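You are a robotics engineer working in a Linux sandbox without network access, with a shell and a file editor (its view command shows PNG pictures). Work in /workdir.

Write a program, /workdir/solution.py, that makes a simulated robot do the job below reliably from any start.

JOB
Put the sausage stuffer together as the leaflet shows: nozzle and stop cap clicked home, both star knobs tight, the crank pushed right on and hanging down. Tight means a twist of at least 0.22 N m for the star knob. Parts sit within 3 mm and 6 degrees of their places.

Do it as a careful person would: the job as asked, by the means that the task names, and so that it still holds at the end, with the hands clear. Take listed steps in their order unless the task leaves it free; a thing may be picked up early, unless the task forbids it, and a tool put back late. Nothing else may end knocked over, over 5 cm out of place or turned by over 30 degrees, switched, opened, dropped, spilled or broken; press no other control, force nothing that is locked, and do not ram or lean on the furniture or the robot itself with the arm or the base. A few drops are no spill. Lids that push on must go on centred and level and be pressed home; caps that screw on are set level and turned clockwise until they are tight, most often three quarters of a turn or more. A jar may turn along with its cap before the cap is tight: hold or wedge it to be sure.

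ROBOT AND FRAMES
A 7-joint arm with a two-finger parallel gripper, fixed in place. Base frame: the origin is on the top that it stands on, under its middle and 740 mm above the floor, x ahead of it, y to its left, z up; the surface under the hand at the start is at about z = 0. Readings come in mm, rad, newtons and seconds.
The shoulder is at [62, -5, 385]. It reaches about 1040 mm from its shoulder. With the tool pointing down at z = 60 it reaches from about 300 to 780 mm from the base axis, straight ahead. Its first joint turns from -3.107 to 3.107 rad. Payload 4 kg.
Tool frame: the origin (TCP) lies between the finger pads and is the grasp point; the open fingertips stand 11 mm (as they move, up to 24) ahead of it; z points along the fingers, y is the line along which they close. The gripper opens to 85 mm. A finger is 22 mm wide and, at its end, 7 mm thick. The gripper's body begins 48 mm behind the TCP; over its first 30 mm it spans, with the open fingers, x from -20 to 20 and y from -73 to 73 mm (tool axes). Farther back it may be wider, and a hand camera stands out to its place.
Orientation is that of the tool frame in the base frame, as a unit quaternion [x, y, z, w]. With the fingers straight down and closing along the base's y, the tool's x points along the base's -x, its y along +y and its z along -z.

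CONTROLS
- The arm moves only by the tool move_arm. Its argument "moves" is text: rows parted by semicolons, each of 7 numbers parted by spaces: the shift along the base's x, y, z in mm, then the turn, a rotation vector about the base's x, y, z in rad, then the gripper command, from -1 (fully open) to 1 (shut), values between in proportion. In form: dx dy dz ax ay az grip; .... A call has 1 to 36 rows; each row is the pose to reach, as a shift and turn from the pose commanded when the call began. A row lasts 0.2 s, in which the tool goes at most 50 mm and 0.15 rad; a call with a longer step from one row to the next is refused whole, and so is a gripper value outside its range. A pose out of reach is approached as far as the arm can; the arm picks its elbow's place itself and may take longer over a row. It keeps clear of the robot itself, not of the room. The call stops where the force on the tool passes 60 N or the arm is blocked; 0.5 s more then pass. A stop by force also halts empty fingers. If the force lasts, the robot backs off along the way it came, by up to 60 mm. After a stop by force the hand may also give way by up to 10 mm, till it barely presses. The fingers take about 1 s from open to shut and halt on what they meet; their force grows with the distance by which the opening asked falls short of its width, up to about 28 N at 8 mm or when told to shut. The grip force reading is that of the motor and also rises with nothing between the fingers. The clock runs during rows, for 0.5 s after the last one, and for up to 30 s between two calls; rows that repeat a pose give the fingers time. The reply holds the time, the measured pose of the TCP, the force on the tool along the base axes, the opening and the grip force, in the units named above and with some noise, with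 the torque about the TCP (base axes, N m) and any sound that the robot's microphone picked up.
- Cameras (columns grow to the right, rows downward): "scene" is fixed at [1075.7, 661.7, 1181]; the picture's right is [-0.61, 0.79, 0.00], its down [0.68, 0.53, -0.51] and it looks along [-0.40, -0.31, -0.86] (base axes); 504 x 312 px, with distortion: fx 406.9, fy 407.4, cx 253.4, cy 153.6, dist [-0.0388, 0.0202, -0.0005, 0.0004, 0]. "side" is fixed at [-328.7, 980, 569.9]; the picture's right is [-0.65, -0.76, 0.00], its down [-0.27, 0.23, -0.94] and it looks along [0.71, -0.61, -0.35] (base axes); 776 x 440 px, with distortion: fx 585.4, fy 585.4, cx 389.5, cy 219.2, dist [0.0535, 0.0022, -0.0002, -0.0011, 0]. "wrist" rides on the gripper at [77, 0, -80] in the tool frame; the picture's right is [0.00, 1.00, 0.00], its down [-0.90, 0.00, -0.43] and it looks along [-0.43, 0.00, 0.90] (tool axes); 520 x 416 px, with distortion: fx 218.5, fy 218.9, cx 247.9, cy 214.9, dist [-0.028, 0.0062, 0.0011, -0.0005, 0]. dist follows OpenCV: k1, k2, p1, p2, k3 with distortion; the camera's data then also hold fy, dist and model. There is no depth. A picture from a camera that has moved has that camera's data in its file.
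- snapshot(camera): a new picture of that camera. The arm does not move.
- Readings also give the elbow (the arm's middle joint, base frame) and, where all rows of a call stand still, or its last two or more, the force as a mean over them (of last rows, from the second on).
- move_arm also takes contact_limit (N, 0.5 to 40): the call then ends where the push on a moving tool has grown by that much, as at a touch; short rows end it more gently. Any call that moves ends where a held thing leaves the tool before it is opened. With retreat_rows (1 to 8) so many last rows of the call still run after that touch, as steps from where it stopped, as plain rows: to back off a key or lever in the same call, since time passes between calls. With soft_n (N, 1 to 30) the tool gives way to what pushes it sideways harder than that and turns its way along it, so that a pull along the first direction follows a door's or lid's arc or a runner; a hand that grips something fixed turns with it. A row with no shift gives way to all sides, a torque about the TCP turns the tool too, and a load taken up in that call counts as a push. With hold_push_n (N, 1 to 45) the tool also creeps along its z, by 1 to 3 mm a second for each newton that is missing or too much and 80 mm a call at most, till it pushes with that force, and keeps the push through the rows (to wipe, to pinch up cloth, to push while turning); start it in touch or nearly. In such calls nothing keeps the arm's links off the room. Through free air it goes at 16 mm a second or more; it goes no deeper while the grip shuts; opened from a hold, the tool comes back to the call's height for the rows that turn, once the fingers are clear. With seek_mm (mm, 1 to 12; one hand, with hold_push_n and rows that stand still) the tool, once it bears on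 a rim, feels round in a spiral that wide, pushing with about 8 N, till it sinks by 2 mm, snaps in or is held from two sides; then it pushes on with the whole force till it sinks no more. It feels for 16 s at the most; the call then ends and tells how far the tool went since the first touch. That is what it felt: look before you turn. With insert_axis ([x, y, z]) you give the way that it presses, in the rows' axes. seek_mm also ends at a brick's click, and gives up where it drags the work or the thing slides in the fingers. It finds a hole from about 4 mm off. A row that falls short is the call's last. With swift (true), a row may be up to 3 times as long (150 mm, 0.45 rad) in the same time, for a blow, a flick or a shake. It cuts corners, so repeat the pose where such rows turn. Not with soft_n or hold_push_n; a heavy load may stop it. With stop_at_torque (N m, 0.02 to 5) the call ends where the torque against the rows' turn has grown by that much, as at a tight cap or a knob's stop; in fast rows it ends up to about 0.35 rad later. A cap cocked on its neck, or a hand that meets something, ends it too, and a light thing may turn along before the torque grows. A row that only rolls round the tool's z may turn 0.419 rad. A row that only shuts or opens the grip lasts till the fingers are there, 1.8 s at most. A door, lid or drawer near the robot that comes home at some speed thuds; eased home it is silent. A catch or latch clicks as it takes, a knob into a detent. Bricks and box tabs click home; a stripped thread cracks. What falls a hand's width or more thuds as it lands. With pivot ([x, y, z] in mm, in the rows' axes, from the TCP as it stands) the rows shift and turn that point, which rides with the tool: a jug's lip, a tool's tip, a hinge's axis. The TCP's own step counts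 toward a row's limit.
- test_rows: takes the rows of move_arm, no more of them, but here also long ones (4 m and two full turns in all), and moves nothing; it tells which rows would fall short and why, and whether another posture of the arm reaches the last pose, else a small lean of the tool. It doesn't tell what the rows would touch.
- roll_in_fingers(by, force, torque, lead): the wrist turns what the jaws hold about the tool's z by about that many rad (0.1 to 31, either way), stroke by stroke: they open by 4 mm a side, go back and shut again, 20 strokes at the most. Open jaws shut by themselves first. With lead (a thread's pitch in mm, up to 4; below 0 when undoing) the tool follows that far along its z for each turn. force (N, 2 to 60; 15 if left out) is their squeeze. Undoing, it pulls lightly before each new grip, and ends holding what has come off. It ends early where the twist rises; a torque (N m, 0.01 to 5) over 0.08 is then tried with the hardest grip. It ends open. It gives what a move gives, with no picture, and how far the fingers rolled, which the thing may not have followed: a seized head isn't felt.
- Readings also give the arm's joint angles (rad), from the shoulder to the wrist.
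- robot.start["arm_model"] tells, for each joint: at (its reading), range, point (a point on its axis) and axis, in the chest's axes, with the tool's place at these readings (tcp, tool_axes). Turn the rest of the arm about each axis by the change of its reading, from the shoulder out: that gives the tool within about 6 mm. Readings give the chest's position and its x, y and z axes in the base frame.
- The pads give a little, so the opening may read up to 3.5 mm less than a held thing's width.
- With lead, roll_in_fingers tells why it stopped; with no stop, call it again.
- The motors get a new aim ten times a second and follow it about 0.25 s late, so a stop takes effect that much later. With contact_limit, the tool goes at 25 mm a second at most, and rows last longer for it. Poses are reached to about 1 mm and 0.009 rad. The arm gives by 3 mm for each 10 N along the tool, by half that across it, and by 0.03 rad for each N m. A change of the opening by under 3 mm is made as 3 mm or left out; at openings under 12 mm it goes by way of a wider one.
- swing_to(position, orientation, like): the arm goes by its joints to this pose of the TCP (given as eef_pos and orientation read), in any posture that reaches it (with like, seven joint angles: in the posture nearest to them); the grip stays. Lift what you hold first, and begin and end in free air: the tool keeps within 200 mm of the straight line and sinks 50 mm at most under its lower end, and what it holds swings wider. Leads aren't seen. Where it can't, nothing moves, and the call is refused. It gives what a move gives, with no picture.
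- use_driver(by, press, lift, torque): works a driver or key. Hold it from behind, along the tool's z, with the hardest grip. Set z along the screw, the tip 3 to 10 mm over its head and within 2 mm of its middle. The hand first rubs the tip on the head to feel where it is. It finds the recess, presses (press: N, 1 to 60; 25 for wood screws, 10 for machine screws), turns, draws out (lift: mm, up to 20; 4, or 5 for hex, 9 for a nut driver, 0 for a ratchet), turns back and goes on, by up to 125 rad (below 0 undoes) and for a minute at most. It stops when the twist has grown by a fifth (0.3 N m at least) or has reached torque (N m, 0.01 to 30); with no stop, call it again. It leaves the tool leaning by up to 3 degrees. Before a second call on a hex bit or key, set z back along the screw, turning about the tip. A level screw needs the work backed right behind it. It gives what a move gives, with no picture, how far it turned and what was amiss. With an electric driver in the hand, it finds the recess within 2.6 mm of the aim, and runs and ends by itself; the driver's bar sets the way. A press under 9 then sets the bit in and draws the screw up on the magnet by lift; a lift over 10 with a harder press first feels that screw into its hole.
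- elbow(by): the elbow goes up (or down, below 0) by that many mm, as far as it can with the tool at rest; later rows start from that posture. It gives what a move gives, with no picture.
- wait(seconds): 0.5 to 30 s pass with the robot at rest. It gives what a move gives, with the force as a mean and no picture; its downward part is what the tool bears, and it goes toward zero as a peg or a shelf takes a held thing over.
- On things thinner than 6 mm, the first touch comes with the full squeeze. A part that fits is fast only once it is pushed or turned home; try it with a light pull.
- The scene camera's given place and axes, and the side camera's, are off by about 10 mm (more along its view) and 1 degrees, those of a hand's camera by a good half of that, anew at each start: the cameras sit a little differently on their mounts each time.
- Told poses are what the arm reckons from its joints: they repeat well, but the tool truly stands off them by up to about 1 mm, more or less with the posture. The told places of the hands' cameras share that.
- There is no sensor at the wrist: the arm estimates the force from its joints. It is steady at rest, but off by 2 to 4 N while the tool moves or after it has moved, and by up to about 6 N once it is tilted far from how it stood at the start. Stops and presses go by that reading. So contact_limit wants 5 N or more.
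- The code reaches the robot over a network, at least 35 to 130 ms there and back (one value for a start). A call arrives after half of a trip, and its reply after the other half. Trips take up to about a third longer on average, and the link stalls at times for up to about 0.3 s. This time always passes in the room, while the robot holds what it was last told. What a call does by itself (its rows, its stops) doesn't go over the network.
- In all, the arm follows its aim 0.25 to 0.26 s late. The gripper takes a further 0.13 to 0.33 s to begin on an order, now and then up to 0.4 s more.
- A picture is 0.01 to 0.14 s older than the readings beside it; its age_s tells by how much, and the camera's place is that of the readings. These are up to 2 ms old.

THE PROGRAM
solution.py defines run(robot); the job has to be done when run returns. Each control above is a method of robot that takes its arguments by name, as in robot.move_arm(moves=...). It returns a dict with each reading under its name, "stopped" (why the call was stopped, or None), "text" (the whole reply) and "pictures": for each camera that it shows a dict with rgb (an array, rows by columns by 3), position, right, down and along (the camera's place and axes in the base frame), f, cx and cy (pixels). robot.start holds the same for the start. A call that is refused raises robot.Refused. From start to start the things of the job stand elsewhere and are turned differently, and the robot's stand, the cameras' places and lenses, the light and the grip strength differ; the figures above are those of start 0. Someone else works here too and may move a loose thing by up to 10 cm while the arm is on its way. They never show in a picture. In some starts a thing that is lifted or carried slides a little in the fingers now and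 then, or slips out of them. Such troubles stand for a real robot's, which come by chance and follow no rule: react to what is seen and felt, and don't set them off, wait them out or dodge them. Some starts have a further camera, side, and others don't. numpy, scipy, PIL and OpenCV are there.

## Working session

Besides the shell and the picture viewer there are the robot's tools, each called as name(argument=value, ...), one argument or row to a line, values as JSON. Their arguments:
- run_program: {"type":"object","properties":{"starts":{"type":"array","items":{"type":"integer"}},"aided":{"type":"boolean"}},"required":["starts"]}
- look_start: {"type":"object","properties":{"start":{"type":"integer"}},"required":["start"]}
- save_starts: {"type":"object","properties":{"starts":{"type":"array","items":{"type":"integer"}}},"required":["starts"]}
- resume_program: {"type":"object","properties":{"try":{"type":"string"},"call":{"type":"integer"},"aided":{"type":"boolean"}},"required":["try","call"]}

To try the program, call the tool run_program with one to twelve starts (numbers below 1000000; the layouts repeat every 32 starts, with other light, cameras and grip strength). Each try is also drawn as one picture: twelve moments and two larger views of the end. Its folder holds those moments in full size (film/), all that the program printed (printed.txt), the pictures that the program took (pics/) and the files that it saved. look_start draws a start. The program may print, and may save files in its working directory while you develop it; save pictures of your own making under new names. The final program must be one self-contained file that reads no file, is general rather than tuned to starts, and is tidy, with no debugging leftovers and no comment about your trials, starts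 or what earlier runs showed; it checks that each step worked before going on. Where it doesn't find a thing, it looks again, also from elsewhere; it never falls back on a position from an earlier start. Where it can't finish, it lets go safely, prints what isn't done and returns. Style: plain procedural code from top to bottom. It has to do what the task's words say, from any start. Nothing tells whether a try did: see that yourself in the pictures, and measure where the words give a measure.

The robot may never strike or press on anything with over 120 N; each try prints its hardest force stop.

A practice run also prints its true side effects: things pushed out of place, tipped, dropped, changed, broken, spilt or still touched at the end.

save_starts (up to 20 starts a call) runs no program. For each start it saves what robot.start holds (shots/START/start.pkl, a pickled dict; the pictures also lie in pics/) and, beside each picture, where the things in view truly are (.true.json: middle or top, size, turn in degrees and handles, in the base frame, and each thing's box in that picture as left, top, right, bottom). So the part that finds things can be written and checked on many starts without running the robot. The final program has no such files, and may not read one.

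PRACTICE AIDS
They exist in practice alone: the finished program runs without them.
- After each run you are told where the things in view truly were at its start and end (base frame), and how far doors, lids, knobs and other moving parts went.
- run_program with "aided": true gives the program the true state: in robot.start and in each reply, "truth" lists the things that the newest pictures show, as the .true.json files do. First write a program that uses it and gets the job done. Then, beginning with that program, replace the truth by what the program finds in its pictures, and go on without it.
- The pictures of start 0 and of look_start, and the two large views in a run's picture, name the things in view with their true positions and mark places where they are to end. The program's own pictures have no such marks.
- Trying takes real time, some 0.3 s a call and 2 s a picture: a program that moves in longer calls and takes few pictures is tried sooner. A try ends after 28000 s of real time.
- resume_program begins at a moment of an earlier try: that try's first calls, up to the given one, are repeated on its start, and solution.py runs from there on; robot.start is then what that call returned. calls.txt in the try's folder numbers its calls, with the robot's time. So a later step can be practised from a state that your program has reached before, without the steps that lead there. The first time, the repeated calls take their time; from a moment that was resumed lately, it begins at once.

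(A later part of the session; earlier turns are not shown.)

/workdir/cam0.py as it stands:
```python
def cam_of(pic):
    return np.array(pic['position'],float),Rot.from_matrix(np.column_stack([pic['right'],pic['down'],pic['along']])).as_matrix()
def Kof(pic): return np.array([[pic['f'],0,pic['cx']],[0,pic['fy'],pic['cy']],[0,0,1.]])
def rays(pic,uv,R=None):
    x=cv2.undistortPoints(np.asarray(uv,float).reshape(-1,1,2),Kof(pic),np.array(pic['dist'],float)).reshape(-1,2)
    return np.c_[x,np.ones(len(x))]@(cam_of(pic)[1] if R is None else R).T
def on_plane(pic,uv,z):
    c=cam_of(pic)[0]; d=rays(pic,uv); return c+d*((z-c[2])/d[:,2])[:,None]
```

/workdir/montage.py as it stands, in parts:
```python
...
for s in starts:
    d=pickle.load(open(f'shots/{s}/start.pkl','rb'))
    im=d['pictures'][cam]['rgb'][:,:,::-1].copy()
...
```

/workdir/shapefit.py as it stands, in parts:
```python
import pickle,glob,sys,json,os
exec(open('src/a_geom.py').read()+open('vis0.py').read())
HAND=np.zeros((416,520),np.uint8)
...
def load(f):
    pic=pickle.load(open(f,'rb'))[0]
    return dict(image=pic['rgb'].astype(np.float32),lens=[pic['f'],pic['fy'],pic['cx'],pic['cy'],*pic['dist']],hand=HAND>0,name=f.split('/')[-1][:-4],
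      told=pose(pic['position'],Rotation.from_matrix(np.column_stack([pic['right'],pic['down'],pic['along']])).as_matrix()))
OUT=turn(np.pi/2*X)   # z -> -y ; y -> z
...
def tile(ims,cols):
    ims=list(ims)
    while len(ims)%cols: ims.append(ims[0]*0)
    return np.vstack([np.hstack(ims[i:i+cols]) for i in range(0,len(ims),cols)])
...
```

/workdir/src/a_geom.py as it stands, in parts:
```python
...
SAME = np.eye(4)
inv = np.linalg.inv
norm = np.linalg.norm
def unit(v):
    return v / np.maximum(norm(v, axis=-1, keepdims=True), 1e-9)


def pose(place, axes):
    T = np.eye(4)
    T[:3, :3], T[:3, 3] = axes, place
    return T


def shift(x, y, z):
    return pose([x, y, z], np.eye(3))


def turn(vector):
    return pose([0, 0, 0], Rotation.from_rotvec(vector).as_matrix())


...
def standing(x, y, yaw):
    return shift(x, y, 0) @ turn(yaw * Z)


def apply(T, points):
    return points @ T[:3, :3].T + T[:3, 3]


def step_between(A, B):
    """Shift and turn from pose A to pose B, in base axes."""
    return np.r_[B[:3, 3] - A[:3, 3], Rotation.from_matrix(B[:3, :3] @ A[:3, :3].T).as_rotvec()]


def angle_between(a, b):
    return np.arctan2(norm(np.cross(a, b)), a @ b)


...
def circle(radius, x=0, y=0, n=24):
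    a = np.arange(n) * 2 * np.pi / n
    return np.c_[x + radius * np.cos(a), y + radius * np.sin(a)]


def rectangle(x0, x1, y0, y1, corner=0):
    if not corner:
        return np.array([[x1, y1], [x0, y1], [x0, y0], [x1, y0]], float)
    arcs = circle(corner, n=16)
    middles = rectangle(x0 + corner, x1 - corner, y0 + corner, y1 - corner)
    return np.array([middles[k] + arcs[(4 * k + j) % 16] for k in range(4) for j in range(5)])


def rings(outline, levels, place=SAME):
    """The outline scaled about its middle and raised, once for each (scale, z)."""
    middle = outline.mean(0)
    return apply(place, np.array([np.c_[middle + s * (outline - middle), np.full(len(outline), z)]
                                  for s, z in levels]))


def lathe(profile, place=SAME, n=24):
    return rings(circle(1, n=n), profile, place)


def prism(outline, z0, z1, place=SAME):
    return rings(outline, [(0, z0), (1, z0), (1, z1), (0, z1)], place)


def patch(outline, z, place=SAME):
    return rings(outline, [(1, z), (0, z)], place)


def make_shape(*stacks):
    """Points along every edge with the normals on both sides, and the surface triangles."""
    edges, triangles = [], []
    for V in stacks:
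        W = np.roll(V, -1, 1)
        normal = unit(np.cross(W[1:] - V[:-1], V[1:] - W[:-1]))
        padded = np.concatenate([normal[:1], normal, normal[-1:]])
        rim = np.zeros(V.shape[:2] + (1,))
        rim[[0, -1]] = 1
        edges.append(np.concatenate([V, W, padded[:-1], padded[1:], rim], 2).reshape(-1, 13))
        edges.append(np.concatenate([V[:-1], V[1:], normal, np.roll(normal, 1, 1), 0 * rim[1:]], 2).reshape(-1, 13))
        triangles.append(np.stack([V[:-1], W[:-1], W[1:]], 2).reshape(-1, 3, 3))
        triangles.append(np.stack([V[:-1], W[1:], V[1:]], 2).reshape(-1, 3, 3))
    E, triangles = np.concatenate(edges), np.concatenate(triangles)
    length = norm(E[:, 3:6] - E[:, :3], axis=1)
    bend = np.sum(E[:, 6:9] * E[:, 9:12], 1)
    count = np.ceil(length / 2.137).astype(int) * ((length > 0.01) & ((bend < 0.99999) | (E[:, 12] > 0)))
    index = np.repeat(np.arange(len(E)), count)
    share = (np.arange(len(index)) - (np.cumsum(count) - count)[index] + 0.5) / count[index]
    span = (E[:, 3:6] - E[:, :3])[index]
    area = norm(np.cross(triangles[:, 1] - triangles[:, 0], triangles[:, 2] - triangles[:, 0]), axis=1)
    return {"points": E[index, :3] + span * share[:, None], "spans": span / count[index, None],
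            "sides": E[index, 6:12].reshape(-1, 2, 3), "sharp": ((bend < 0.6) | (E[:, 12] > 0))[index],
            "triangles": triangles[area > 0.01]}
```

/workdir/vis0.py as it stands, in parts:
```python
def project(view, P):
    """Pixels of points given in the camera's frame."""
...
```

run_program(
  starts=[12],
)

```text
start 12: the program ran to its end; ended at 107 s after 99 calls; force stops 0; side effects: none; picture: runs/006_start12/film.png
truly, at the start (base frame, mm): locking pin middle [490.0, -390.0, 8.0], turned -81.0 degrees; stuffer barrel middle [253.0, -170.0, 50.0], turned 140.0 degrees; stuffer piston middle [126.0, -243.0, 89.0], turned -1.0 degrees; gearbox bridge middle [665.0, -154.0, 22.0], turned 177.0 degrees; stuffer crank middle [813.0, -264.0, 29.0], turned -44.0 degrees; stuffer nozzle middle [704.0, -409.0, 26.0], turned 88.0 degrees; star knob middle [471.0, -334.0, 15.0], turned -107.0 degrees; star knob middle [629.0, -328.0, 15.0], turned 71.0 degrees; round stop cap middle [181.0, -427.0, 14.0], turned -36.0 degrees; pin block middle [250.0, -370.0, 20.0], turned 0.0 degrees
truly, at the end (base frame, mm): locking pin middle [490.0, -390.0, 8.0], turned -81.0 degrees; stuffer barrel middle [253.0, -170.0, 50.0], turned 140.0 degrees; stuffer piston middle [126.0, -243.0, 89.0], turned -1.0 degrees; gearbox bridge middle [665.0, -154.0, 22.0], turned 177.0 degrees; stuffer crank middle [813.0, -264.0, 29.0], turned -44.0 degrees; stuffer nozzle middle [704.0, -409.0, 26.0], turned 88.0 degrees; star knob middle [471.0, -334.0, 15.0], turned -107.0 degrees; star knob middle [629.0, -328.0, 15.0], turned 71.0 degrees; round stop cap middle [181.0, -427.0, 14.0], turned -36.0 degrees; pin block middle [250.0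, -370.0, 20.0], turned 0.0 degrees; leaflet middle [412.0, 82.0, 133.0], turned -2.0 degrees; nozzle rest middle [701.0, -409.0, 13.0], turned -2.0 degrees
 -0.] [-2.1, -0.5, -0.7] 65.3
0 3 [-0.3  0.5  0.7] [-0.3  0.3  0.5] [ 2. -0. -0.] [-2.0, -0.7, -0.9] 67.2
0 4 [-0.1  0.1 -0.5] [-0.2  0.1 -0.5] [ 2. -0. -0.] [-1.8, -0.2, -1.1] 69.0
1 0 [ 0.1 -0.4 -0.2] [ 0.1 -0.5 -0.1] [ 6. -0.  3.] [0.3, 0.1, -1.4] 71.3
1 1 [ 0.6  0.1 -0.1] [ 0.6  0.3 -0.3] [-4.  4. -5.] [0.6, -0.6, -1.4] 73.1
1 2 [-0.8  0.   0.7] [-0.7  0.1  0.4] [-8. -4.  3.] [-0.8, -0.3, -0.3] 74.9
1 3 [-0.1  0.2 -0.2] [-0.1  0.3 -0.2] [ 6. -0.  3.] [-1.1, 0.1, -0.9] 76.7
1 4 [ 0.4  0.  -0.1] [ 0.4 -0.1  0.2] [ 6. -0. -7.] [-0.8, 0.7, -1.0] 78.6
2 0 [0.4 0.5 0.3] [0.6 0.2 0.1] [ 0.  0. -3.] [-1.2, 0.2, 0.6] 80.8
2 1 [-0.7 -0.4  0. ] [-0.7 -0.3  0. ] [0. 0. 6.] [-0.8, 0.0, 0.0] 82.6
2 2 [0.7 0.2 0.3] [0.7 0.2 0.2] [ 0.  0. -3.] [-0.9, -0.5, -0.6] 84.5
2 3 [-0.7 -0.3  0.1] [-0.7 -0.2  0.2] [ 0.  0. -3.] [-0.6, -0.9, -0.6] 86.3
2 4 [ 0.9  0.2 -0.9] [ 0.9  0.1 -0.8] [0. 0. 6.] [-0.4, 0.0, -1.1] 88.1
3 0 [ 0.3  0.  -0.1] [0.2 0.1 0.4] [-2.  1. -1.] [0.0, 0.3, -0.2] 90.3
3 1 [0.2 0.2 0.3] [0.2 0.2 0.3] [-2.  1. -1.] [0.1, 0.3, -0.2] 92.2
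3 2 [-0.1 -0.5 -0.4] [-0.2 -0.4 -0.6] [ 7. -3. -1.] [-0.6, 0.5, -0.8] 94.0
3 3 [-0.  -0.2  0.6] [-0.  -0.2  0.4] [-3. -1. -1.] [-0.5, -0.1, -0.4] 95.8
3 4 [ 0.4  0.1 -0.2] [ 0.5  0.7 -0.3] [-3. -1. -1.] [-0.7, 0.1, -0.7] 97.7
[ 422.3 -255.6  269.2] [ 422.  -255.1  269.4] [-0.9, 0.1, -0.7]
[ 422.6 -255.6  269.2] [ 421.9 -255.2  269.5] [-0.8, 0.1, -0.7]
[ 422.9 -255.6  269.2] [ 422.8 -255.6  269.5] [-0.7, -0.2, -0.9]
[ 423.2 -255.6  269.2] [ 422.8 -255.6  269.6] [-0.8, -0.1, -0.8]
[ 423.5 -255.6  269.2] [ 422.8 -255.6  269.6] [-0.9, -0.1, -0.8]
[ 423.8 -255.6  269.2] [ 423.3 -255.9  269.7] [-0.9, 0.2, -0.7]
[ 424.1 -255.6  269.2] [ 423.8 -256.3  269.5] [-1.1, 0.1, -0.7]
[ 424.4 -255.6  269.2] [ 424.4 -255.1  269.4] [-0.9, 0.0, -0.4]
[ 424.7 -255.6  269.2] [ 424.3 -255.2  269.4] [-0.9, -0.1, -0.3]
[ 425.  -255.6  269.2] [ 425.  -256.   269.2] [-0.8, 0.2, -0.4]
[ 425.3 -255.6  269.2] [ 425.  -256.   269.2] [-0.7, 0.2, -0.4]
[ 425.6 -255.6  269.2] [ 425.  -256.   269.3] [-0.7, 0.2, -0.4]
time_s: 106.9
eef_pos: [425.0, -256.0, 269.3]
orientation: [0.923, -0.386, -0.001, -0.001]
wrist_force: [-0.7, 0.2, -0.4]
wrist_torque: [-0.23, -0.09, -0.01]
gripper_width: 0.0
gripper_force: 37.0
joint angles: [-0.56, 0.466, 0.08, 1.723, -0.045, 0.956, -0.136]
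elbow: [217.9, -104.9, 761.0]
joints allow a turn about the tool's z of: [3.84, -4.189]
chest position: [0.1, -0.1, 384.9]
chest axes: [[1.0, 0.0, 0.0], [0.0, 1.0, 0.0], [0.0, 0.0, 1.0]]
```

```bash
cd /workdir; head -12 runs/006_start12/printed.txt | grep -v swing; sed -n 13,18p runs/006_start12/printed.txt; python3 - <<'E'
import sys; sys.argv=['x']; __name__='m'
exec(open('/workdir/shapefit.py').read())
ims=[]
for k in (0,2,3,4):
    pic,p,R=pickle.load(open('runs/006_start12/hand_%d.pkl'%k,'rb')); v=load('runs/006_start12/hand_%d.pkl'%k)
    T=inv(v['told'])@pose(p,R)
    # resample onto the tool plane facing the camera
    s=2.2; a,b=np.meshgrid((np.arange(480)-240)/s,(np.arange(620)-540)/s)
    P=np.stack([0*a,a,b],-1) if k<3 else np.stack([a,0*a,b],-1)
    im=cv2.remap(v['image'][:,:,::-1],project(v,apply(T,P)).astype(np.float32),None,cv2.INTER_CUBIC)
    im=(255*(im.clip(0,255)/255)**.6).astype(np.uint8)
    for t in range(-100,101,20): cv2.line(im,(int(240+t*s),0),(int(240+t*s),620),(0,255,0) if t==0 else (90,160,90),1)
    for t in range(-240,40,20):
        cv2.line(im,(0,int(540+t*s)),(480,int(540+t*s)),(0,255,0) if t==0 else (90,160,90),1); cv2.putText(im,str(t),(0,int(540+t*s)),0,.4,(0,0,255))
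    ims.append(im)
a=np.hstack(ims)
F=sorted(glob.glob('runs/006_start12/fing_*.pkl'),key=lambda f:-int(f.split('_')[-1][:-4])); print(F)
b=np.hstack([cv2.resize((255*(load(f)['image'][216:,90:410,::-1]/255)**.6).astype(np.uint8),(480,300)) for f in (F[0],F[2],F[4],F[6])])
cv2.imwrite('v/a.png',np.vstack([a,b]))
E
```

```text
-1 85.2 0.0
0 42.8 0.0
1 0.0 35.7
1 0.0 35.8
-1 85.2 0.0
-1 85.2 85.2 0.0
-0.5 64.4 64.4 0.0
0 42.4 42.4 0.1
0.3 30.4 30.4 0.0
0.6 17.2 17.2 0.1
0.8 8.5 8.5 0.1
1 0.0 0.0 35.8
['runs/006_start12/fing_85.pkl', 'runs/006_start12/fing_64.pkl', 'runs/006_start12/fing_42.pkl', 'runs/006_start12/fing_30.pkl', 'runs/006_start12/fing_17.pkl', 'runs/006_start12/fing_8.pkl', 'runs/006_start12/fing_0.pkl']
```

View /workdir/v/a.png

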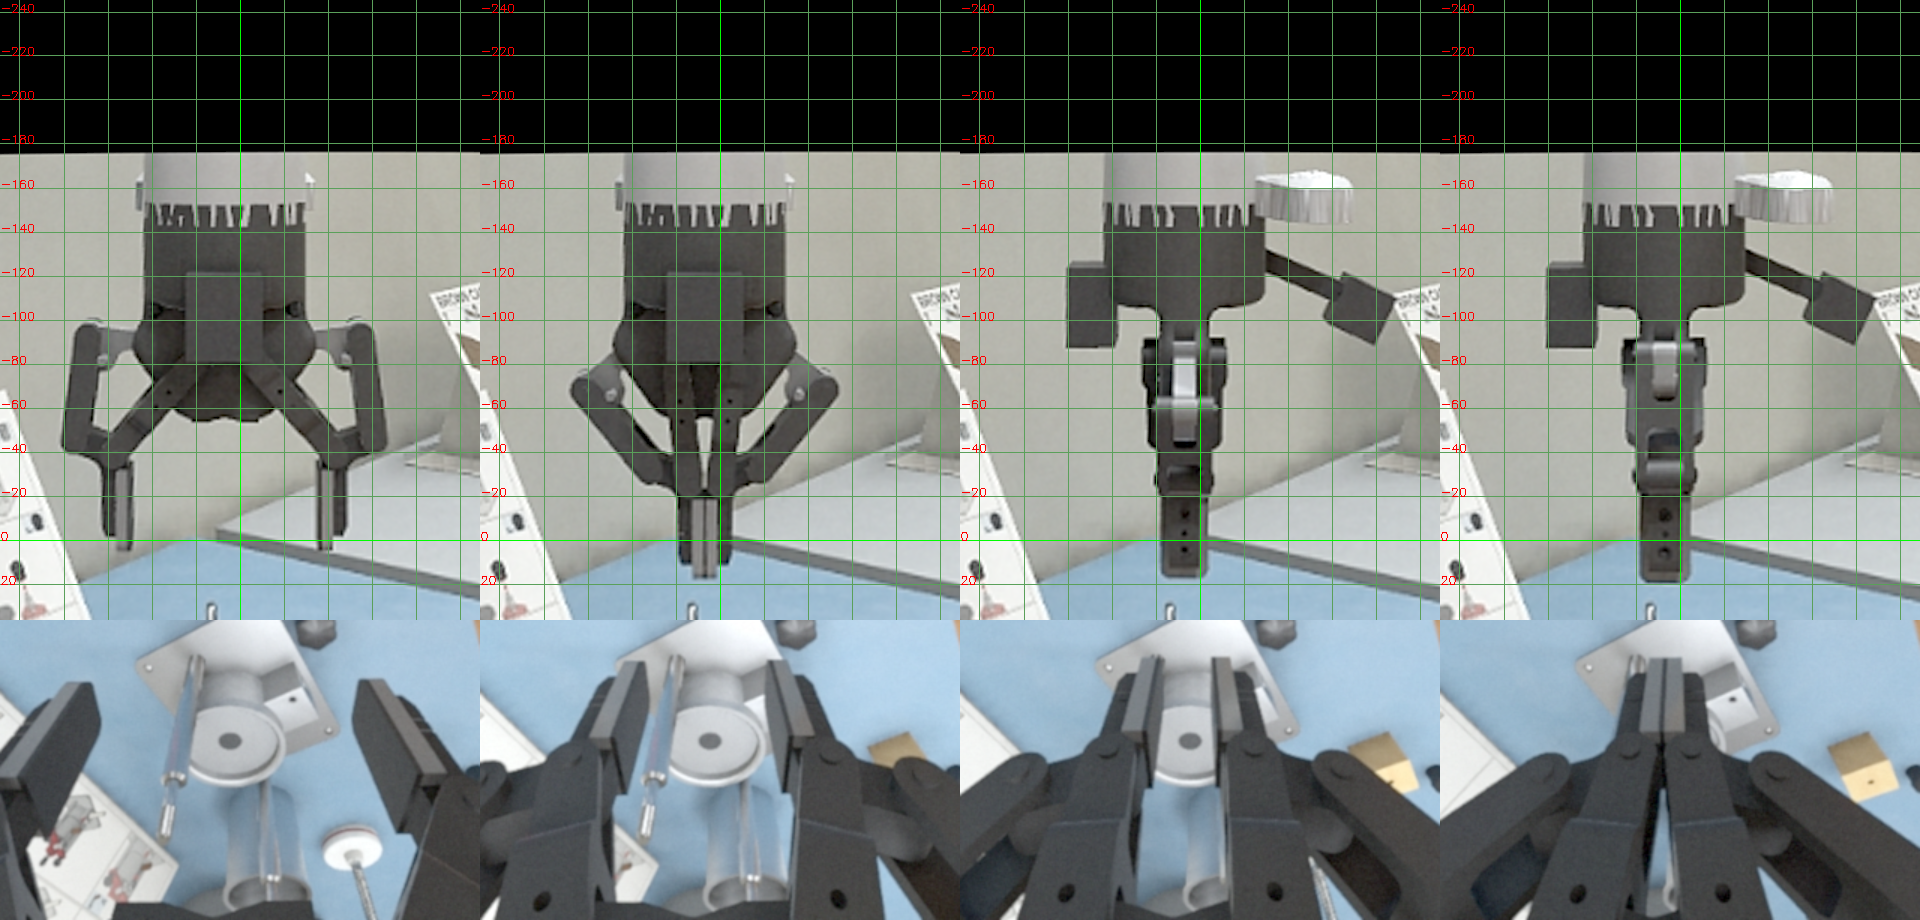

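```bash
cd /workdir
python3 - <<'E'
import sys; sys.argv=['x']; __name__='m'
exec(open('/workdir/shapefit.py').read())
def vw(pic): return dict(image=pic['rgb'].astype(np.float32),lens=[pic['f'],pic['fy'],pic['cx'],pic['cy'],*pic['dist']],told=pose(pic['position'],Rotation.from_matrix(np.column_stack([pic['right'],pic['down'],pic['along']])).as_matrix()))
ims=[]
for s,c in ((1,'scene'),(2,'scene'),(5,'scene'),(11,'scene'),(13,'scene'),(0,'side'),(6,'side'),(3,'scene')):
    v=vw(pickle.load(open(f'shots/{s}/start.pkl','rb'))['pictures'][c])
    a,b=np.meshgrid((np.arange(400)-200)*1.5,(200-np.arange(400))*1.5)
    im=cv2.remap(v['image'][:,:,::-1],project(v,apply(inv(v['told']),np.stack([a,b,0*a+90],-1))).astype(np.float32),None,cv2.INTER_CUBIC)
    im=(255*(im.clip(0,255)/255)**.6).astype(np.uint8)
    for t in range(-300,301,100):
        cv2.line(im,(int(200+t/1.5),0),(int(200+t/1.5),400),(0,255,0) if t==0 else (90,160,90),1);cv2.line(im,(0,int(200+t/1.5)),(400,int(200+t/1.5)),(0,255,0) if t==0 else (90,160,90),1)
    ims.append(im)
cv2.imwrite('v/a.png',tile(ims,4))
# leaflet corners from the close picture of start 2
from scipy.optimize import least_squares
exec(open('cam0.py').read().replace('Rot.','Rotation.'))
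pic=pickle.load(open('runs/004_start2/leaf.pkl','rb'))[0]
uv=np.array([[265,160],[1382,163],[1296,899],[347,899]]); uv=np.array([519,415])-((uv+.5)/3-.5)
v=vw(pic)
def r(x):
    T=standing(*x[:3])@turn(-x[3]*X)
    P=apply(T,np.array([[-210,0,x[4]],[210,0,x[4]],[210,0,0],[-210,0,0]]))+[0,0,x[5]]
    return (project(v,apply(inv(v['told']),P))-uv).ravel()
s=least_squares(r,[560,70,0,.6,300,0]); print(s.x,s.fun.round(1))
E
```

```text
[ 5.62185051e+02  7.13446140e+01 -8.72385631e-02  5.20486351e-01
  2.99735136e+02  1.37493792e+01] [-0.  -0.2 -0.   0.2  0.  -0.   0.   0. ]
```

View /workdir/v/a.png

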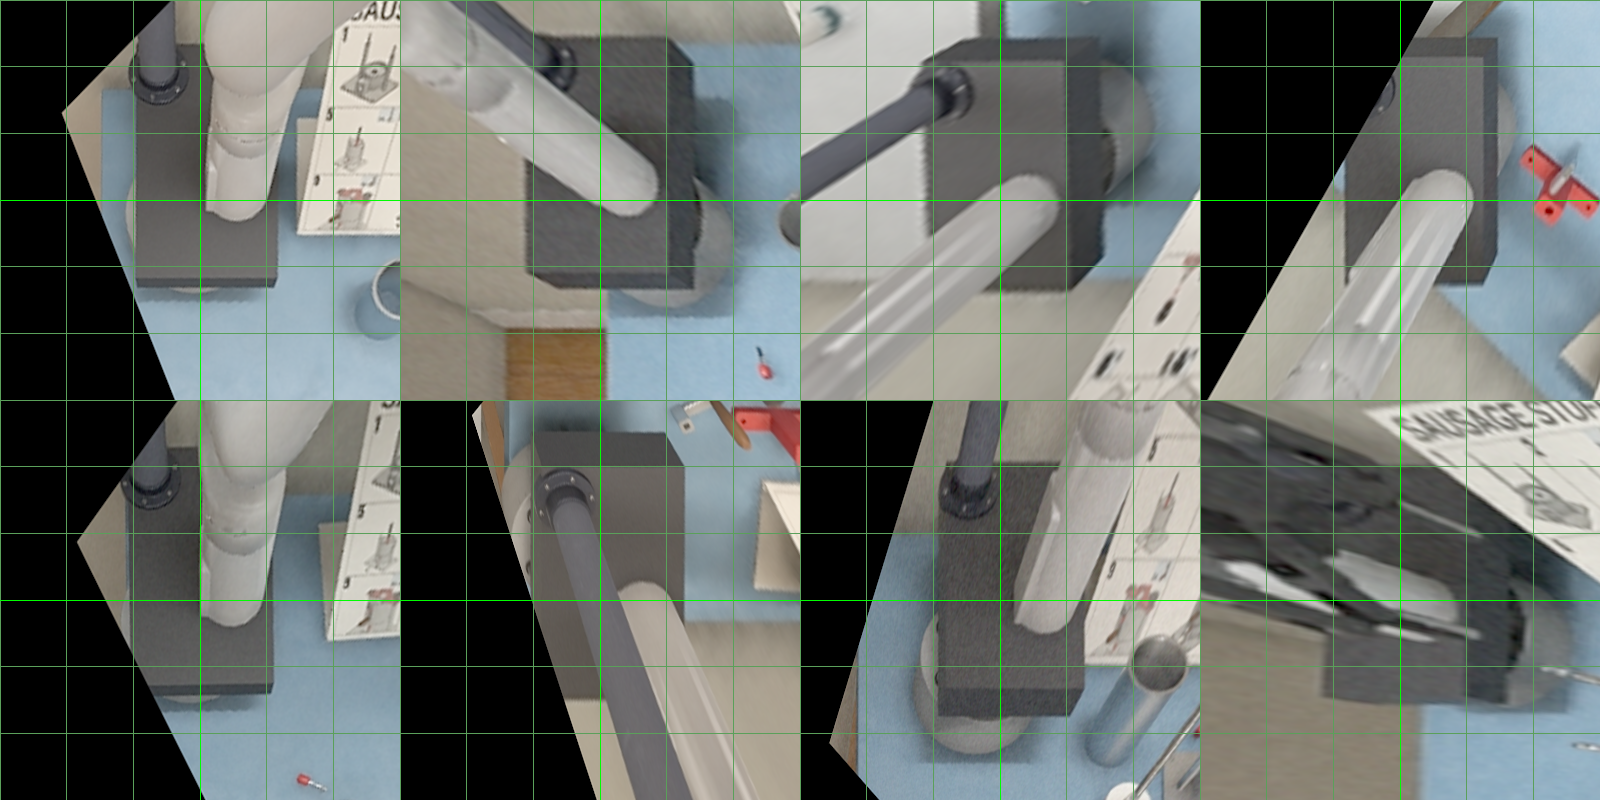

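```bash
cd /workdir
cat > src/b_models.py <<'E'


# ---------------------------------------------------------------------------
# The things of the job, each in its own frame (z up as it stands on the bench)
# ---------------------------------------------------------------------------

FORWARD = turn(np.pi / 2 * X)       # lays a shape's z axis along -y, the stuffer's front
STAR = circle(1) * np.tile([16.3, 17.6, 18.8, 17.6], 6)[:, None]
SHAFT = shift(11.9, 0, 27.5) @ FORWARD
LEANING = shift(0, 0, 5) @ turn(np.radians(60) * X)

SHAPES = {
    "base": make_shape(
        ("pale", prism(rectangle(-94.6, 94.6, -89.8, 59.4, 11.8), 0, 5.2)),
        ("pale", lathe([(45.8, 5.2), (45.8, 52.2), (50.1, 52.2), (50.1, 61.7), (45.6, 61.7), (43.6, 52), (0, 52)], n=48)),
        ("dark", patch(circle(10.6), 52.1)),
        ("pale", rings(rectangle(-19.8, 19.8, -82, -40), [(1, 5.2), (1, 47.3), (0, 47.3)])),
        ("any", patch(circle(3, 11.8, -69.9), 47.4)),
        ("any", patch(circle(11.9, 0, 26.5), 82.1, FORWARD)),
        *[("any", lathe([(7.8, 5.2), (7.8, 137.6), (3.8, 137.6), (3.8, 173), (0, 173)], shift(x, 0, 0)))
          for x in (-66.1, 66.1)]),
    "nozzle": make_shape(
        ("pale", lathe([(0, -26), (9.1, -26), (10.3, -24.4), (10.3, -18), (8.5, -18), (8.5, -8.3), (10.3, -8.3), (10.3, 0),
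                        (18.1, 0), (18.1, 4.2), (13.7, 4.2), (10.6, 25.3), (8.6, 95), (0, 95)]))),
    "pin": make_shape(
        ("any", lathe([(0, -34), (1.1, -34), (2.1, -32), (2.1, 0)], n=12)),
        ("red", lathe([(0, 0), (6.3, 0), (7.3, 2.8), (7.3, 15.6), (4.9, 19), (0, 19)]))),
    "barrel": make_shape(
        ("any", lathe([(41.3, 99.8), (40, 96), (40, 0), (43, 0), (43, 96.3), (46.1, 96.3), (46.1, 99.8)], n=48)),
        ("pale", lathe([(46.1, 99.8), (41.3, 99.8)], n=48))),
    "piston": make_shape(
        ("pale", lathe([(0, 0), (38.6, 0), (38.6, 19.8), (12.9, 19.8), (12.9, 25.5), (6.8, 25.5)], n=40)),
        ("any", lathe([(6.8, 25.5), (6.8, 166.4), (3.9, 166.4), (3.9, 177.5), (0, 177.5)], n=16))),
    "bridge": make_shape(
        ("red", prism(rectangle(-80, 80, -16, 16, 6.2), 0, 7.7)),
        ("red", rings(rectangle(-20, 24, -16, 16, 5.4), [(1, 7.7), (1, 43.8), (0, 43.8)])),
        ("any", patch(circle(7.4), 43.9)),
        *[("any", patch(circle(4.4, x), 7.8)) for x in (-66.1, 66.1)],
        ("pale", lathe([(8.5, 16), (8.5, 49.1), (0, 49.1)], SHAFT)),
        ("any", rings(rectangle(-4.6, 4.6, -4.6, 4.6), [(1, 49.1), (1, 69.6), (0, 69.6)], SHAFT))),
    "knob": make_shape(
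        ("dark", lathe([(0, 0), (10.9, 0), (10.9, 18.1)])),
        ("dark", prism(STAR, 18.1, 28))),
    "cap": make_shape(
        ("dark", lathe([(0, 0), (11, 0), (11, 10.4), (13.1, 15.8), (12.5, 22.4), (6.7, 28), (0, 28)]))),
    "crank": make_shape(
        ("pale", prism(rectangle(-11.1, 11.1, -11.1, 11.1, 4.6), 0, 18)),
        ("any", patch(rectangle(-5.1, 5.1, -5.1, 5.1), 18.1)),
        ("pale", prism(rectangle(-8.6, 8.6, -75.5, -10), 0, 5.8)),
        ("brown", lathe([(7.7, 5.8), (10.9, 29.8), (11, 51.7), (7, 58), (0, 58)], shift(0, -65, 0)))),
    "block": make_shape(
        ("wood", prism(rectangle(-25, 25, -25, 25), 0, 40))),
    "rest": make_shape(
        ("wood", prism(rectangle(-20, 20, -50, 50), 0, 5)),
        *[("wood", prism(rectangle(x - 5, x + 5, y - 4, y + 4), 5, 26)) for x in (-18, 18) for y in (-33, 41)]),
    "leaflet": make_shape(
        ("pale", prism(rectangle(-210, 210, 0, 300), -2, 0, LEANING))),
}
E
python3 - <<'E'
s=open('/workdir/src/a_geom.py').read()
s=s.replace('''def make_shape(*stacks):
    """Points along every edge with the normals on both sides, and the surface triangles."""
    edges, triangles = [], []
    for V in stacks:''','''def make_shape(*pieces):
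    """From (colour, rings) pieces: points along every edge with the normals on both sides, and triangles."""
    edges, triangles, colours = [], [], []
    for colour, V in pieces:''').replace('''2).reshape(-1, 3, 3))
    E, tri''','''2).reshape(-1, 3, 3))
        colours += [colour] * (2 * len(triangles[-1]))
    E, tri''').replace('''"triangles": triangles[area > 0.01]}''','''"triangles": triangles[area > 0.01], "colours": np.array(colours)[area > 0.01]}''')
import shutil; shutil.copy('/workdir/src/a_geom.py','/workdir/geom_old.py')
open('/workdir/src/a_geom.py','w').write(s)
t=open('/workdir/shapefit.py').read().replace("src/a_geom.py","geom_old.py"); open('/workdir/shapefit.py','w').write(t)
E
cat > src/c_arm.py <<'E'


# ---------------------------------------------------------------------------
# The arm. The dict "job" holds the robot and all that is known of the room.
# ---------------------------------------------------------------------------

DOWN = turn(np.pi * X)
CAMERA = shift(77, 0, -80) @ turn(-0.444 * Y) @ turn(np.pi / 2 * Z)     # in the tool's frame


class Trouble(Exception):
    """A step did not go as planned."""


def read(job, reply):
    job["reply"] = reply
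    job["tool"] = pose(reply["eef_pos"], Rotation.from_quat(reply["orientation"]).as_matrix())
    job["opening"] = reply["gripper_width"]
    job["force"] = np.array(reply["wrist_force"], float)
    return reply


def settle(job, seconds=0.5):
    return read(job, job["robot"].wait(seconds=seconds))


def rows_text(job, poses):
    rows, last = [], np.zeros(3)
    for T in poses:
        step = step_between(job["aim"], T)
        other = step[3:] - 2 * np.pi * unit(step[3:])
        last = min(step[3:], other, key=lambda v: norm(v - last))
        rows.append(" ".join("%.4f" % v for v in (*step[:3], *last, job["grip"])))
    return "; ".join(rows)


def subdivide(poses, mm, rad):
    """The poses after the first one, with others between so that no step is longer than given."""
    fine = []
    for A, B in zip(poses, poses[1:]):
        step = step_between(A, B)
        n = int(np.ceil(max(norm(step[:3]) / mm, norm(step[3:]) / rad, 0.5)))
        for k in range(1, n + 1):
            fine.append(pose(A[:3, 3] + step[:3] * k / n, turn(step[3:] * k / n)[:3, :3] @ A[:3, :3]))
    return fine


def move(job, *poses, mm=40, rad=0.12, **options):
    """Go through the poses. Returns False if something stopped the arm on its way."""
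    fine = subdivide([job["aim"], *poses], mm, rad)
    for i in range(0, len(fine), 24):
        reply = read(job, job["robot"].move_arm(moves=rows_text(job, fine[i:i + 24]), **options))
        if reply["stopped"] or "out of reach" in reply["text"]:
            job["aim"] = job["tool"]
            return False
        job["aim"] = fine[i:i + 24][-1]
    return True


def set_opening(job, width):
    job["grip"] = float(np.clip(1 - width / 42.5, -1, 1))
    move(job, job["aim"])
    settle(job)


def polar(job, T):
    """A tool pose as the wrist's bearing and radius, the TCP's height, the tool's lean (2) and its roll."""
    x, y, _ = T[:3, 3] - job["hand length"] * T[:3, 2] - job["shoulder"]
    bearing = np.arctan2(y, x)
    local = turn(-bearing * Z) @ T
    lean = unit(np.cross(-Z, local[:3, 2])) * angle_between(-Z, local[:3, 2])
    side = (turn(-lean) @ local)[:3, 0]
    return np.array([bearing, np.hypot(x, y), T[2, 3], lean[0], lean[1], np.arctan2(side[1], side[0])])


def from_polar(job, bearing, radius, height, lean_x, lean_y, roll):
    R = (turn(bearing * Z) @ turn([lean_x, lean_y, 0]) @ turn(roll * Z) @ DOWN)[:3, :3]
    x, y, _ = job["shoulder"] + radius * np.array([np.cos(bearing), np.sin(bearing), 0]) + job["hand length"] * R[:, 2]
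    return pose([x, y, height], R)


def posture(job, T):
    """Joint angles for a tool pose with the elbow up, and how far (rad) they stay from their limits."""
    upper, fore = job["upper arm"], job["forearm"]
    wrist = T[:3, 3] - job["hand length"] * T[:3, 2] - job["shoulder"]
    bend = (wrist @ wrist - upper ** 2 - fore ** 2) / (2 * upper * fore)
    q4 = np.arccos(np.clip(bend, -1, 1))
    q1 = np.arctan2(wrist[1], wrist[0])
    q2 = angle_between(Z, wrist) - np.arctan2(fore * np.sin(q4), upper + fore * np.cos(q4))
    M = turn(-(q2 + q4) * Y) @ turn(-q1 * Z) @ T @ turn(np.pi * Z)
    q5, q6, q7 = -np.arctan2(M[1, 2], M[0, 2]), angle_between(Z, M[:3, 2]), -np.arctan2(M[2, 1], -M[2, 0])
    if abs(q5) > np.pi / 2 + q6 / 2:
        q5, q6, q7 = q5 - np.pi * np.sign(q5), -q6, q7 - np.pi * np.sign(q7)
    joints = np.array([q1, q2, 0, q4, q5, q6, q7])
    return joints, min(np.min(joints - job["limits"][:, 0]), np.min(job["limits"][:, 1] - joints), q4 - 0.25)


def swing(job, T):
    """Go to a pose high above the bench by the joints, into the elbow-up posture."""
    try:
        reply = read(job, job["robot"].swing_to(position=T[:3, 3].tolist(), like=posture(job, T)[0].tolist(),
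                                                orientation=Rotation.from_matrix(T[:3, :3]).as_quat().tolist()))
    except job["robot"].Refused:
        return False
    job["aim"] = job["tool"] if reply["stopped"] else T
    return not reply["stopped"]


def fingertip(opening):
    """How far the fingertips stand ahead of the TCP."""
    return 11 + 57.15 * (np.sqrt(1 - ((opening - 10) / 114.3) ** 2) - 0.755)


def hand_boxes(opening):
    """The hand as boxes (low corner, high corner) in the tool's frame: the fingers first."""
    h, tip = opening / 2, fingertip(opening)
    finger = [[(-11, h, tip - 38), (11, h + 7, tip)],
              [(-11, h, tip - 42), (11, h + 13, tip - 7)],
              [(-14, h, tip - 58), (14, h + 31, tip - 40)],
              [(-20, h / 2, tip - 75), (20, min(h + 46, 73), tip - 54)],
              [(-20, h / 4, -95), (20, 62 + h / 4, tip - 70)]]
    mirrored = np.sort(np.array(finger) * [1, -1, 1], 1)
    body = [[(-20, -42, -100), (20, 42, -48)], [(-37, -37, -310), (37, 37, -98)],
            [(-55, -18, -121), (-30, 18, -80)], [(36, -22, -127), (97, 22, -76)],
            [(30, -47, -165), (78, 47, -137)], [(-50, -50, -360), (50, 50, -255)]]
    return np.concatenate([finger, mirrored, body])


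def start_job(robot):
    model, chest = robot.start["arm_model"], np.array(robot.start["chest position"], float)
    joint = np.array(model["point"])
    job = {"robot": robot, "limits": np.array(model["range"]),
           "shoulder": chest + [joint[0, 0], joint[0, 1], joint[1, 2]],
           "upper arm": norm(joint[3] - joint[1]), "forearm": norm(joint[5] - joint[3]),
           "hand length": norm(model["tcp"] - joint[5]),
           "mount": SAME, "bench": 0.0, "things": {}, "held": None, "done": []}
    read(job, robot.start)
    job["aim"], job["grip"] = job["tool"], -1.0
    return job
E
cat > ex.py <<'E'

import pickle
def viewpoint(job, target, distance, lean, roll):
    bearing=np.arctan2(*(target-job['shoulder'])[1::-1])
    R=turn(bearing*Z)@turn([*lean,0])@turn(roll*Z)@DOWN
    sight=R[:3,:3]@CAMERA[:3,:3]@unit(np.array([0,-0.15,1]))
    return pose(target-distance*sight-R[:3,:3]@CAMERA[:3,3],R[:3,:3])
def grab(job,out):
    settle(job); r=job['robot'].snapshot(camera='wrist')
    out.append((r['pictures']['wrist'],job['tool'],job['opening'],r.get('truth')))
def run(robot):
    job=start_job(robot); out=[]
    B=[(525,251),(468,-208),(518,-108),(467,-242),(488,186),(478,180),(412,-214),(337,-182),(496,-218),(547,-175),(539,-178),(517,-203),(408,-230),(522,-235),(434,-210),(504,-248)]
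    E=[(462,285),(480,58),(479,143),(533,-102),(553,-95),(523,147),(541,-55),(130,-440),(323,-272),(479,-214),(431,-159),(404,-217),(61,-455),(524,-141),(487,-39),(465,-279)]
    k=np.argmin(norm(np.array(E)-job['tool'][:2,3],axis=1))
    move(job,shift(0,0,max(0,400-job['aim'][2,3]))@job['aim'])
    for b,r,h,l in ((-1.1,300,400,-.3),(0,300,400,-.3),(1.1,300,400,-.3),(.5,480,380,-.5),(-.5,480,380,-.5)):
        T=from_polar(job,b,r,h,0,l,0); ok=swing(job,T); print(ok,posture(job,T)[0].round(2),job['reply']['joint angles'],job['reply']['time_s']); grab(job,out)
    for lean,roll in (((0,-.4),-2.5),((.35,0),-1.4),((0,0.15),0),((-.35,0),1.4),((0,-.1),2.5)):
        T=viewpoint(job,np.array([*B[k],60.]),330,lean,roll)
        a,b=polar(job,job['aim']),polar(job,T)
        ok=move(job,*[from_polar(job,*(a+(b-a)*t)) for t in np.linspace(0,1,9)[1:]])
        print(ok,T[:3,3].round(),posture(job,T)[0].round(2),job['reply']['joint angles'],job['reply']['time_s']); grab(job,out)
    pickle.dump((out,robot.start.get('truth')),open('survey.pkl','wb'))
E
cat src/a_geom.py src/b_models.py src/c_arm.py ex.py > solution.py; python3 -c "
exec(open('solution.py').read()); print(CAMERA.round(3)); print({k:(len(v['points']),len(v['triangles'])) for k,v in SHAPES.items()})"
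```

```text
[[  0.     -0.903  -0.43   77.   ]
 [  1.      0.      0.      0.   ]
 [  0.     -0.43    0.903 -80.   ]
 [  0.      0.      0.      1.   ]]
{'base': (7540, 1028), 'nozzle': (2016, 576), 'pin': (576, 252), 'barrel': (5856, 672), 'piston': (2128, 472), 'bridge': (1572, 296), 'knob': (576, 168), 'cap': (600, 240), 'crank': (1252, 268), 'block': (268, 16), 'rest': (580, 80), 'leaflet': (1356, 16)}
```

run_program(
  starts=[0],
  aided=true,
)

```text
start 0: the program ran to its end; ended at 51 s after 31 calls; force stops 1, the hardest at 62 N; side effects: none; picture: runs/007_start0/film.png
truly, at the start (base frame, mm): locking pin middle [836.0, 199.0, 8.0], turned 61.0 degrees; stuffer barrel middle [616.0, 103.0, 50.0], turned -4.0 degrees; stuffer piston middle [707.0, 231.0, 89.0], turned 49.0 degrees; gearbox bridge middle [378.0, 113.0, 22.0], turned -2.0 degrees; stuffer crank middle [233.0, 163.0, 29.0], turned 116.0 degrees; stuffer nozzle middle [369.0, 378.0, 26.0], turned -76.0 degrees; star knob middle [341.0, 214.0, 15.0], turned -101.0 degrees; star knob middle [354.0, 287.0, 15.0], turned 116.0 degrees; round stop cap middle [808.0, 268.0, 14.0], turned -2.0 degrees; nozzle rest middle [373.0, 379.0, 13.0], turned -167.0 degrees; pin block middle [700.0, 370.0, 20.0], turned 180.0 degrees
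truly, at the end (base frame, mm): locking pin middle [836.0, 199.0, 8.0], turned 61.0 degrees; stuffer barrel middle [616.0, 103.0, 50.0], turned -4.0 degrees; stuffer piston middle [707.0, 231.0, 89.0], turned 49.0 degrees; gearbox bridge middle [378.0, 113.0, 22.0], turned -2.0 degrees; stuffer crank middle [233.0, 163.0, 29.0], turned 116.0 degrees; stuffer nozzle middle [369.0, 378.0, 26.0], turned -76.0 degrees; star knob middle [341.0, 214.0, 15.0], turned -101.0 degrees; star knob middle [354.0, 287.0, 15.0], turned 116.0 degrees; round stop cap middle [808.0, 268.0, 14.0], turned -2.0 degrees; nozzle rest middle [373.0, 379.0, 13.0], turned -167.0 degrees; pin block middle [700.0, 370.0, 20.0], turned 180.0 degrees; leaflet middle [556.0, -83.0, 133.0], turned 176.0 degrees
False [-1.1   0.01  0.    1.92  0.    0.91  0.  ] [-0.548, 0.091, -0.047, 1.768, -0.101, 1.016, 0.546] 6.9
True [0.   0.01 0.   1.92 0.   0.91 0.  ] [-0.243, 0.021, -0.25, 1.906, 0.016, 0.916, -0.012] 10.5
True [1.1  0.01 0.   1.92 0.   0.91 0.  ] [0.665, 0.028, -0.443, 1.902, 0.019, 0.915, -0.012] 15.8
True [ 0.5   0.46  0.    1.47  0.    0.71 -0.  ] [0.49, 0.459, -0.017, 1.471, 0.017, 0.712, -0.016] 19.7
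False [-0.5   0.46  0.    1.47  0.    0.71 -0.  ] [-0.269, 0.452, 0.03, 1.47, 0.007, 0.717, -0.073] 24.0
True [437. 191. 271.] [ 0.46  0.23  0.    2.2  -0.05  0.31 -2.42] [0.791, 0.227, 0.396, 2.211, -0.304, 0.332, -2.164] 29.8
True [575. 166. 275.] [ 0.13  0.74  0.    1.26 -0.34  1.29 -0.91] [0.124, 0.724, 0.017, 1.274, -0.353, 1.281, -0.895] 35.2
True [573. 277. 290.] [0.49 0.87 0.   0.9  0.   1.52 0.  ] [0.415, 0.859, -0.164, 0.918, 0.108, 1.513, -0.054] 40.2
True [481. 339. 275.] [0.86 0.74 0.   1.26 0.34 1.29 0.91] [0.665, 0.763, -0.351, 1.25, 0.552, 1.367, 0.773] 45.2
True [486. 243. 293.] [0.52 0.46 0.   1.64 0.   0.94 2.47] [0.014, 0.599, -0.792, 1.606, 0.506, 1.058, 2.049] 50.2
```

```bash
cd /workdir; head -12 runs/007_start0/calls.txt; ls runs/007_start0/film; python3 - <<'E'
import pickle,cv2,numpy as np,glob
out,_=pickle.load(open('runs/007_start0/survey.pkl','rb'))
F=sorted(glob.glob('runs/007_start0/film/*'))
print([o[1][:3,3].round() for o in out])
a=np.hstack([cv2.imread(F[2]),cv2.imread(F[6])])
b=np.hstack([cv2.resize(o[0]['rgb'][:,:,::-1],(320,256)) for o in (out[0],out[1],out[2],out[4])])
cv2.imwrite('v/a.png',np.vstack([a,b]))
E
```

```text
1 1.3 s move_arm
2 6.9 s swing_to
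3 8.0 s wait
4 8.1 s snapshot
5 10.5 s swing_to
6 11.6 s wait
7 11.7 s snapshot
8 15.8 s swing_to
9 16.9 s wait
10 17.0 s snapshot
11 19.7 s swing_to
12 20.8 s wait
00_0s.png
01_7s.png
02_16s.png
03_16s.png
04_21s.png
05_30s.png
06_35s.png
07_40s.png
08_45s.png
09_45s.png
10_50s.png
11_51s.png
[array([ 442., -178.,  418.]), array([452.,  -0., 400.]), array([237., 349., 400.]), array([611., 302., 380.]), array([ 660., -187.,  387.]), array([438., 186., 274.]), array([575., 161., 278.]), array([573., 272., 293.]), array([482., 334., 278.]), array([486., 238., 296.])]
```

View /workdir/v/a.png

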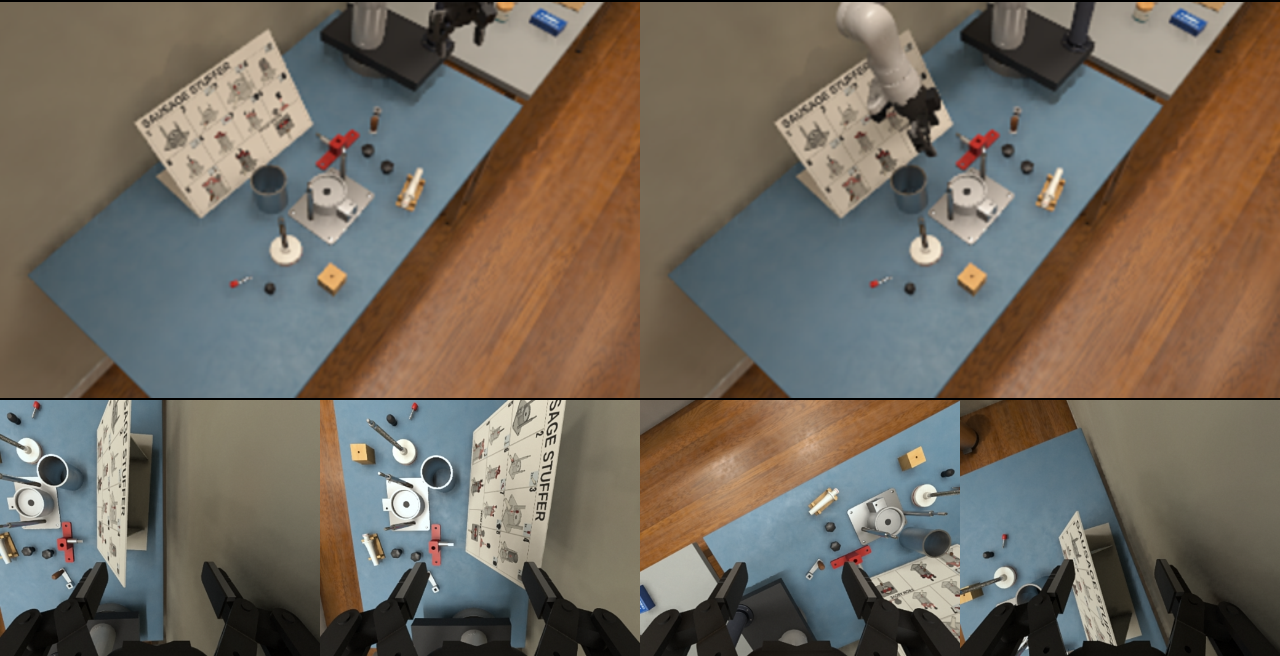

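```bash
cd /workdir
python3 - <<'E'
s=open('ex.py').read()
i=s.index("    move(job,shift(0,0,max")
s=s[:i]+'''    base=standing(*B[k],np.radians({0:180,4:45,5:180,11:135}.get(k,0)))
    move(job,shift(0,0,max(0,380-job['aim'][2,3]))@job['aim'])
    def go(T):
        a,b=polar(job,job['aim']),polar(job,T)
        ok=move(job,*[from_polar(job,*(a+(b-a)*t)) for t in np.linspace(0,1,9)[1:]])
        q=job['reply']['joint angles']
        if abs(q[2])>.25:
            read(job,robot.elbow(by=200)); print('elbow',q,step_between(T,job['tool']).round(3),job['reply']['text'].splitlines()[-4:-2])
        print(ok,T[:3,3].round(),posture(job,T)[0].round(2),job['reply']['joint angles'],job['reply']['time_s']); grab(job,out)
    def look(t,d,roll):
        for l in (0,-.2,-.4,-.6,-.8):
            T=viewpoint(job,t,d,(0,l),roll)
            if 280<polar(job,T)[1]<520: break
        return T
    T=look(apply(base,np.array([0,-30,0.])),480,0); print(swing(job,T)); grab(job,out)
    for x in (-330,330): go(look(apply(base,np.array([x,-60,0.])),430,0))
    for lean,roll in (((0,-.4),-2.5),((.35,0),-1.4),((0,0.15),0),((-.35,0),1.4),((0,-.1),2.5)):
        go(viewpoint(job,np.array([*B[k],60.]),340,lean,roll))
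    pickle.dump((out,robot.start.get('truth')),open('survey.pkl','wb'))
'''
open('ex.py','w').write(s)
E
cat src/a_geom.py src/b_models.py src/c_arm.py ex.py > solution.py
```

```text
(no output)
```

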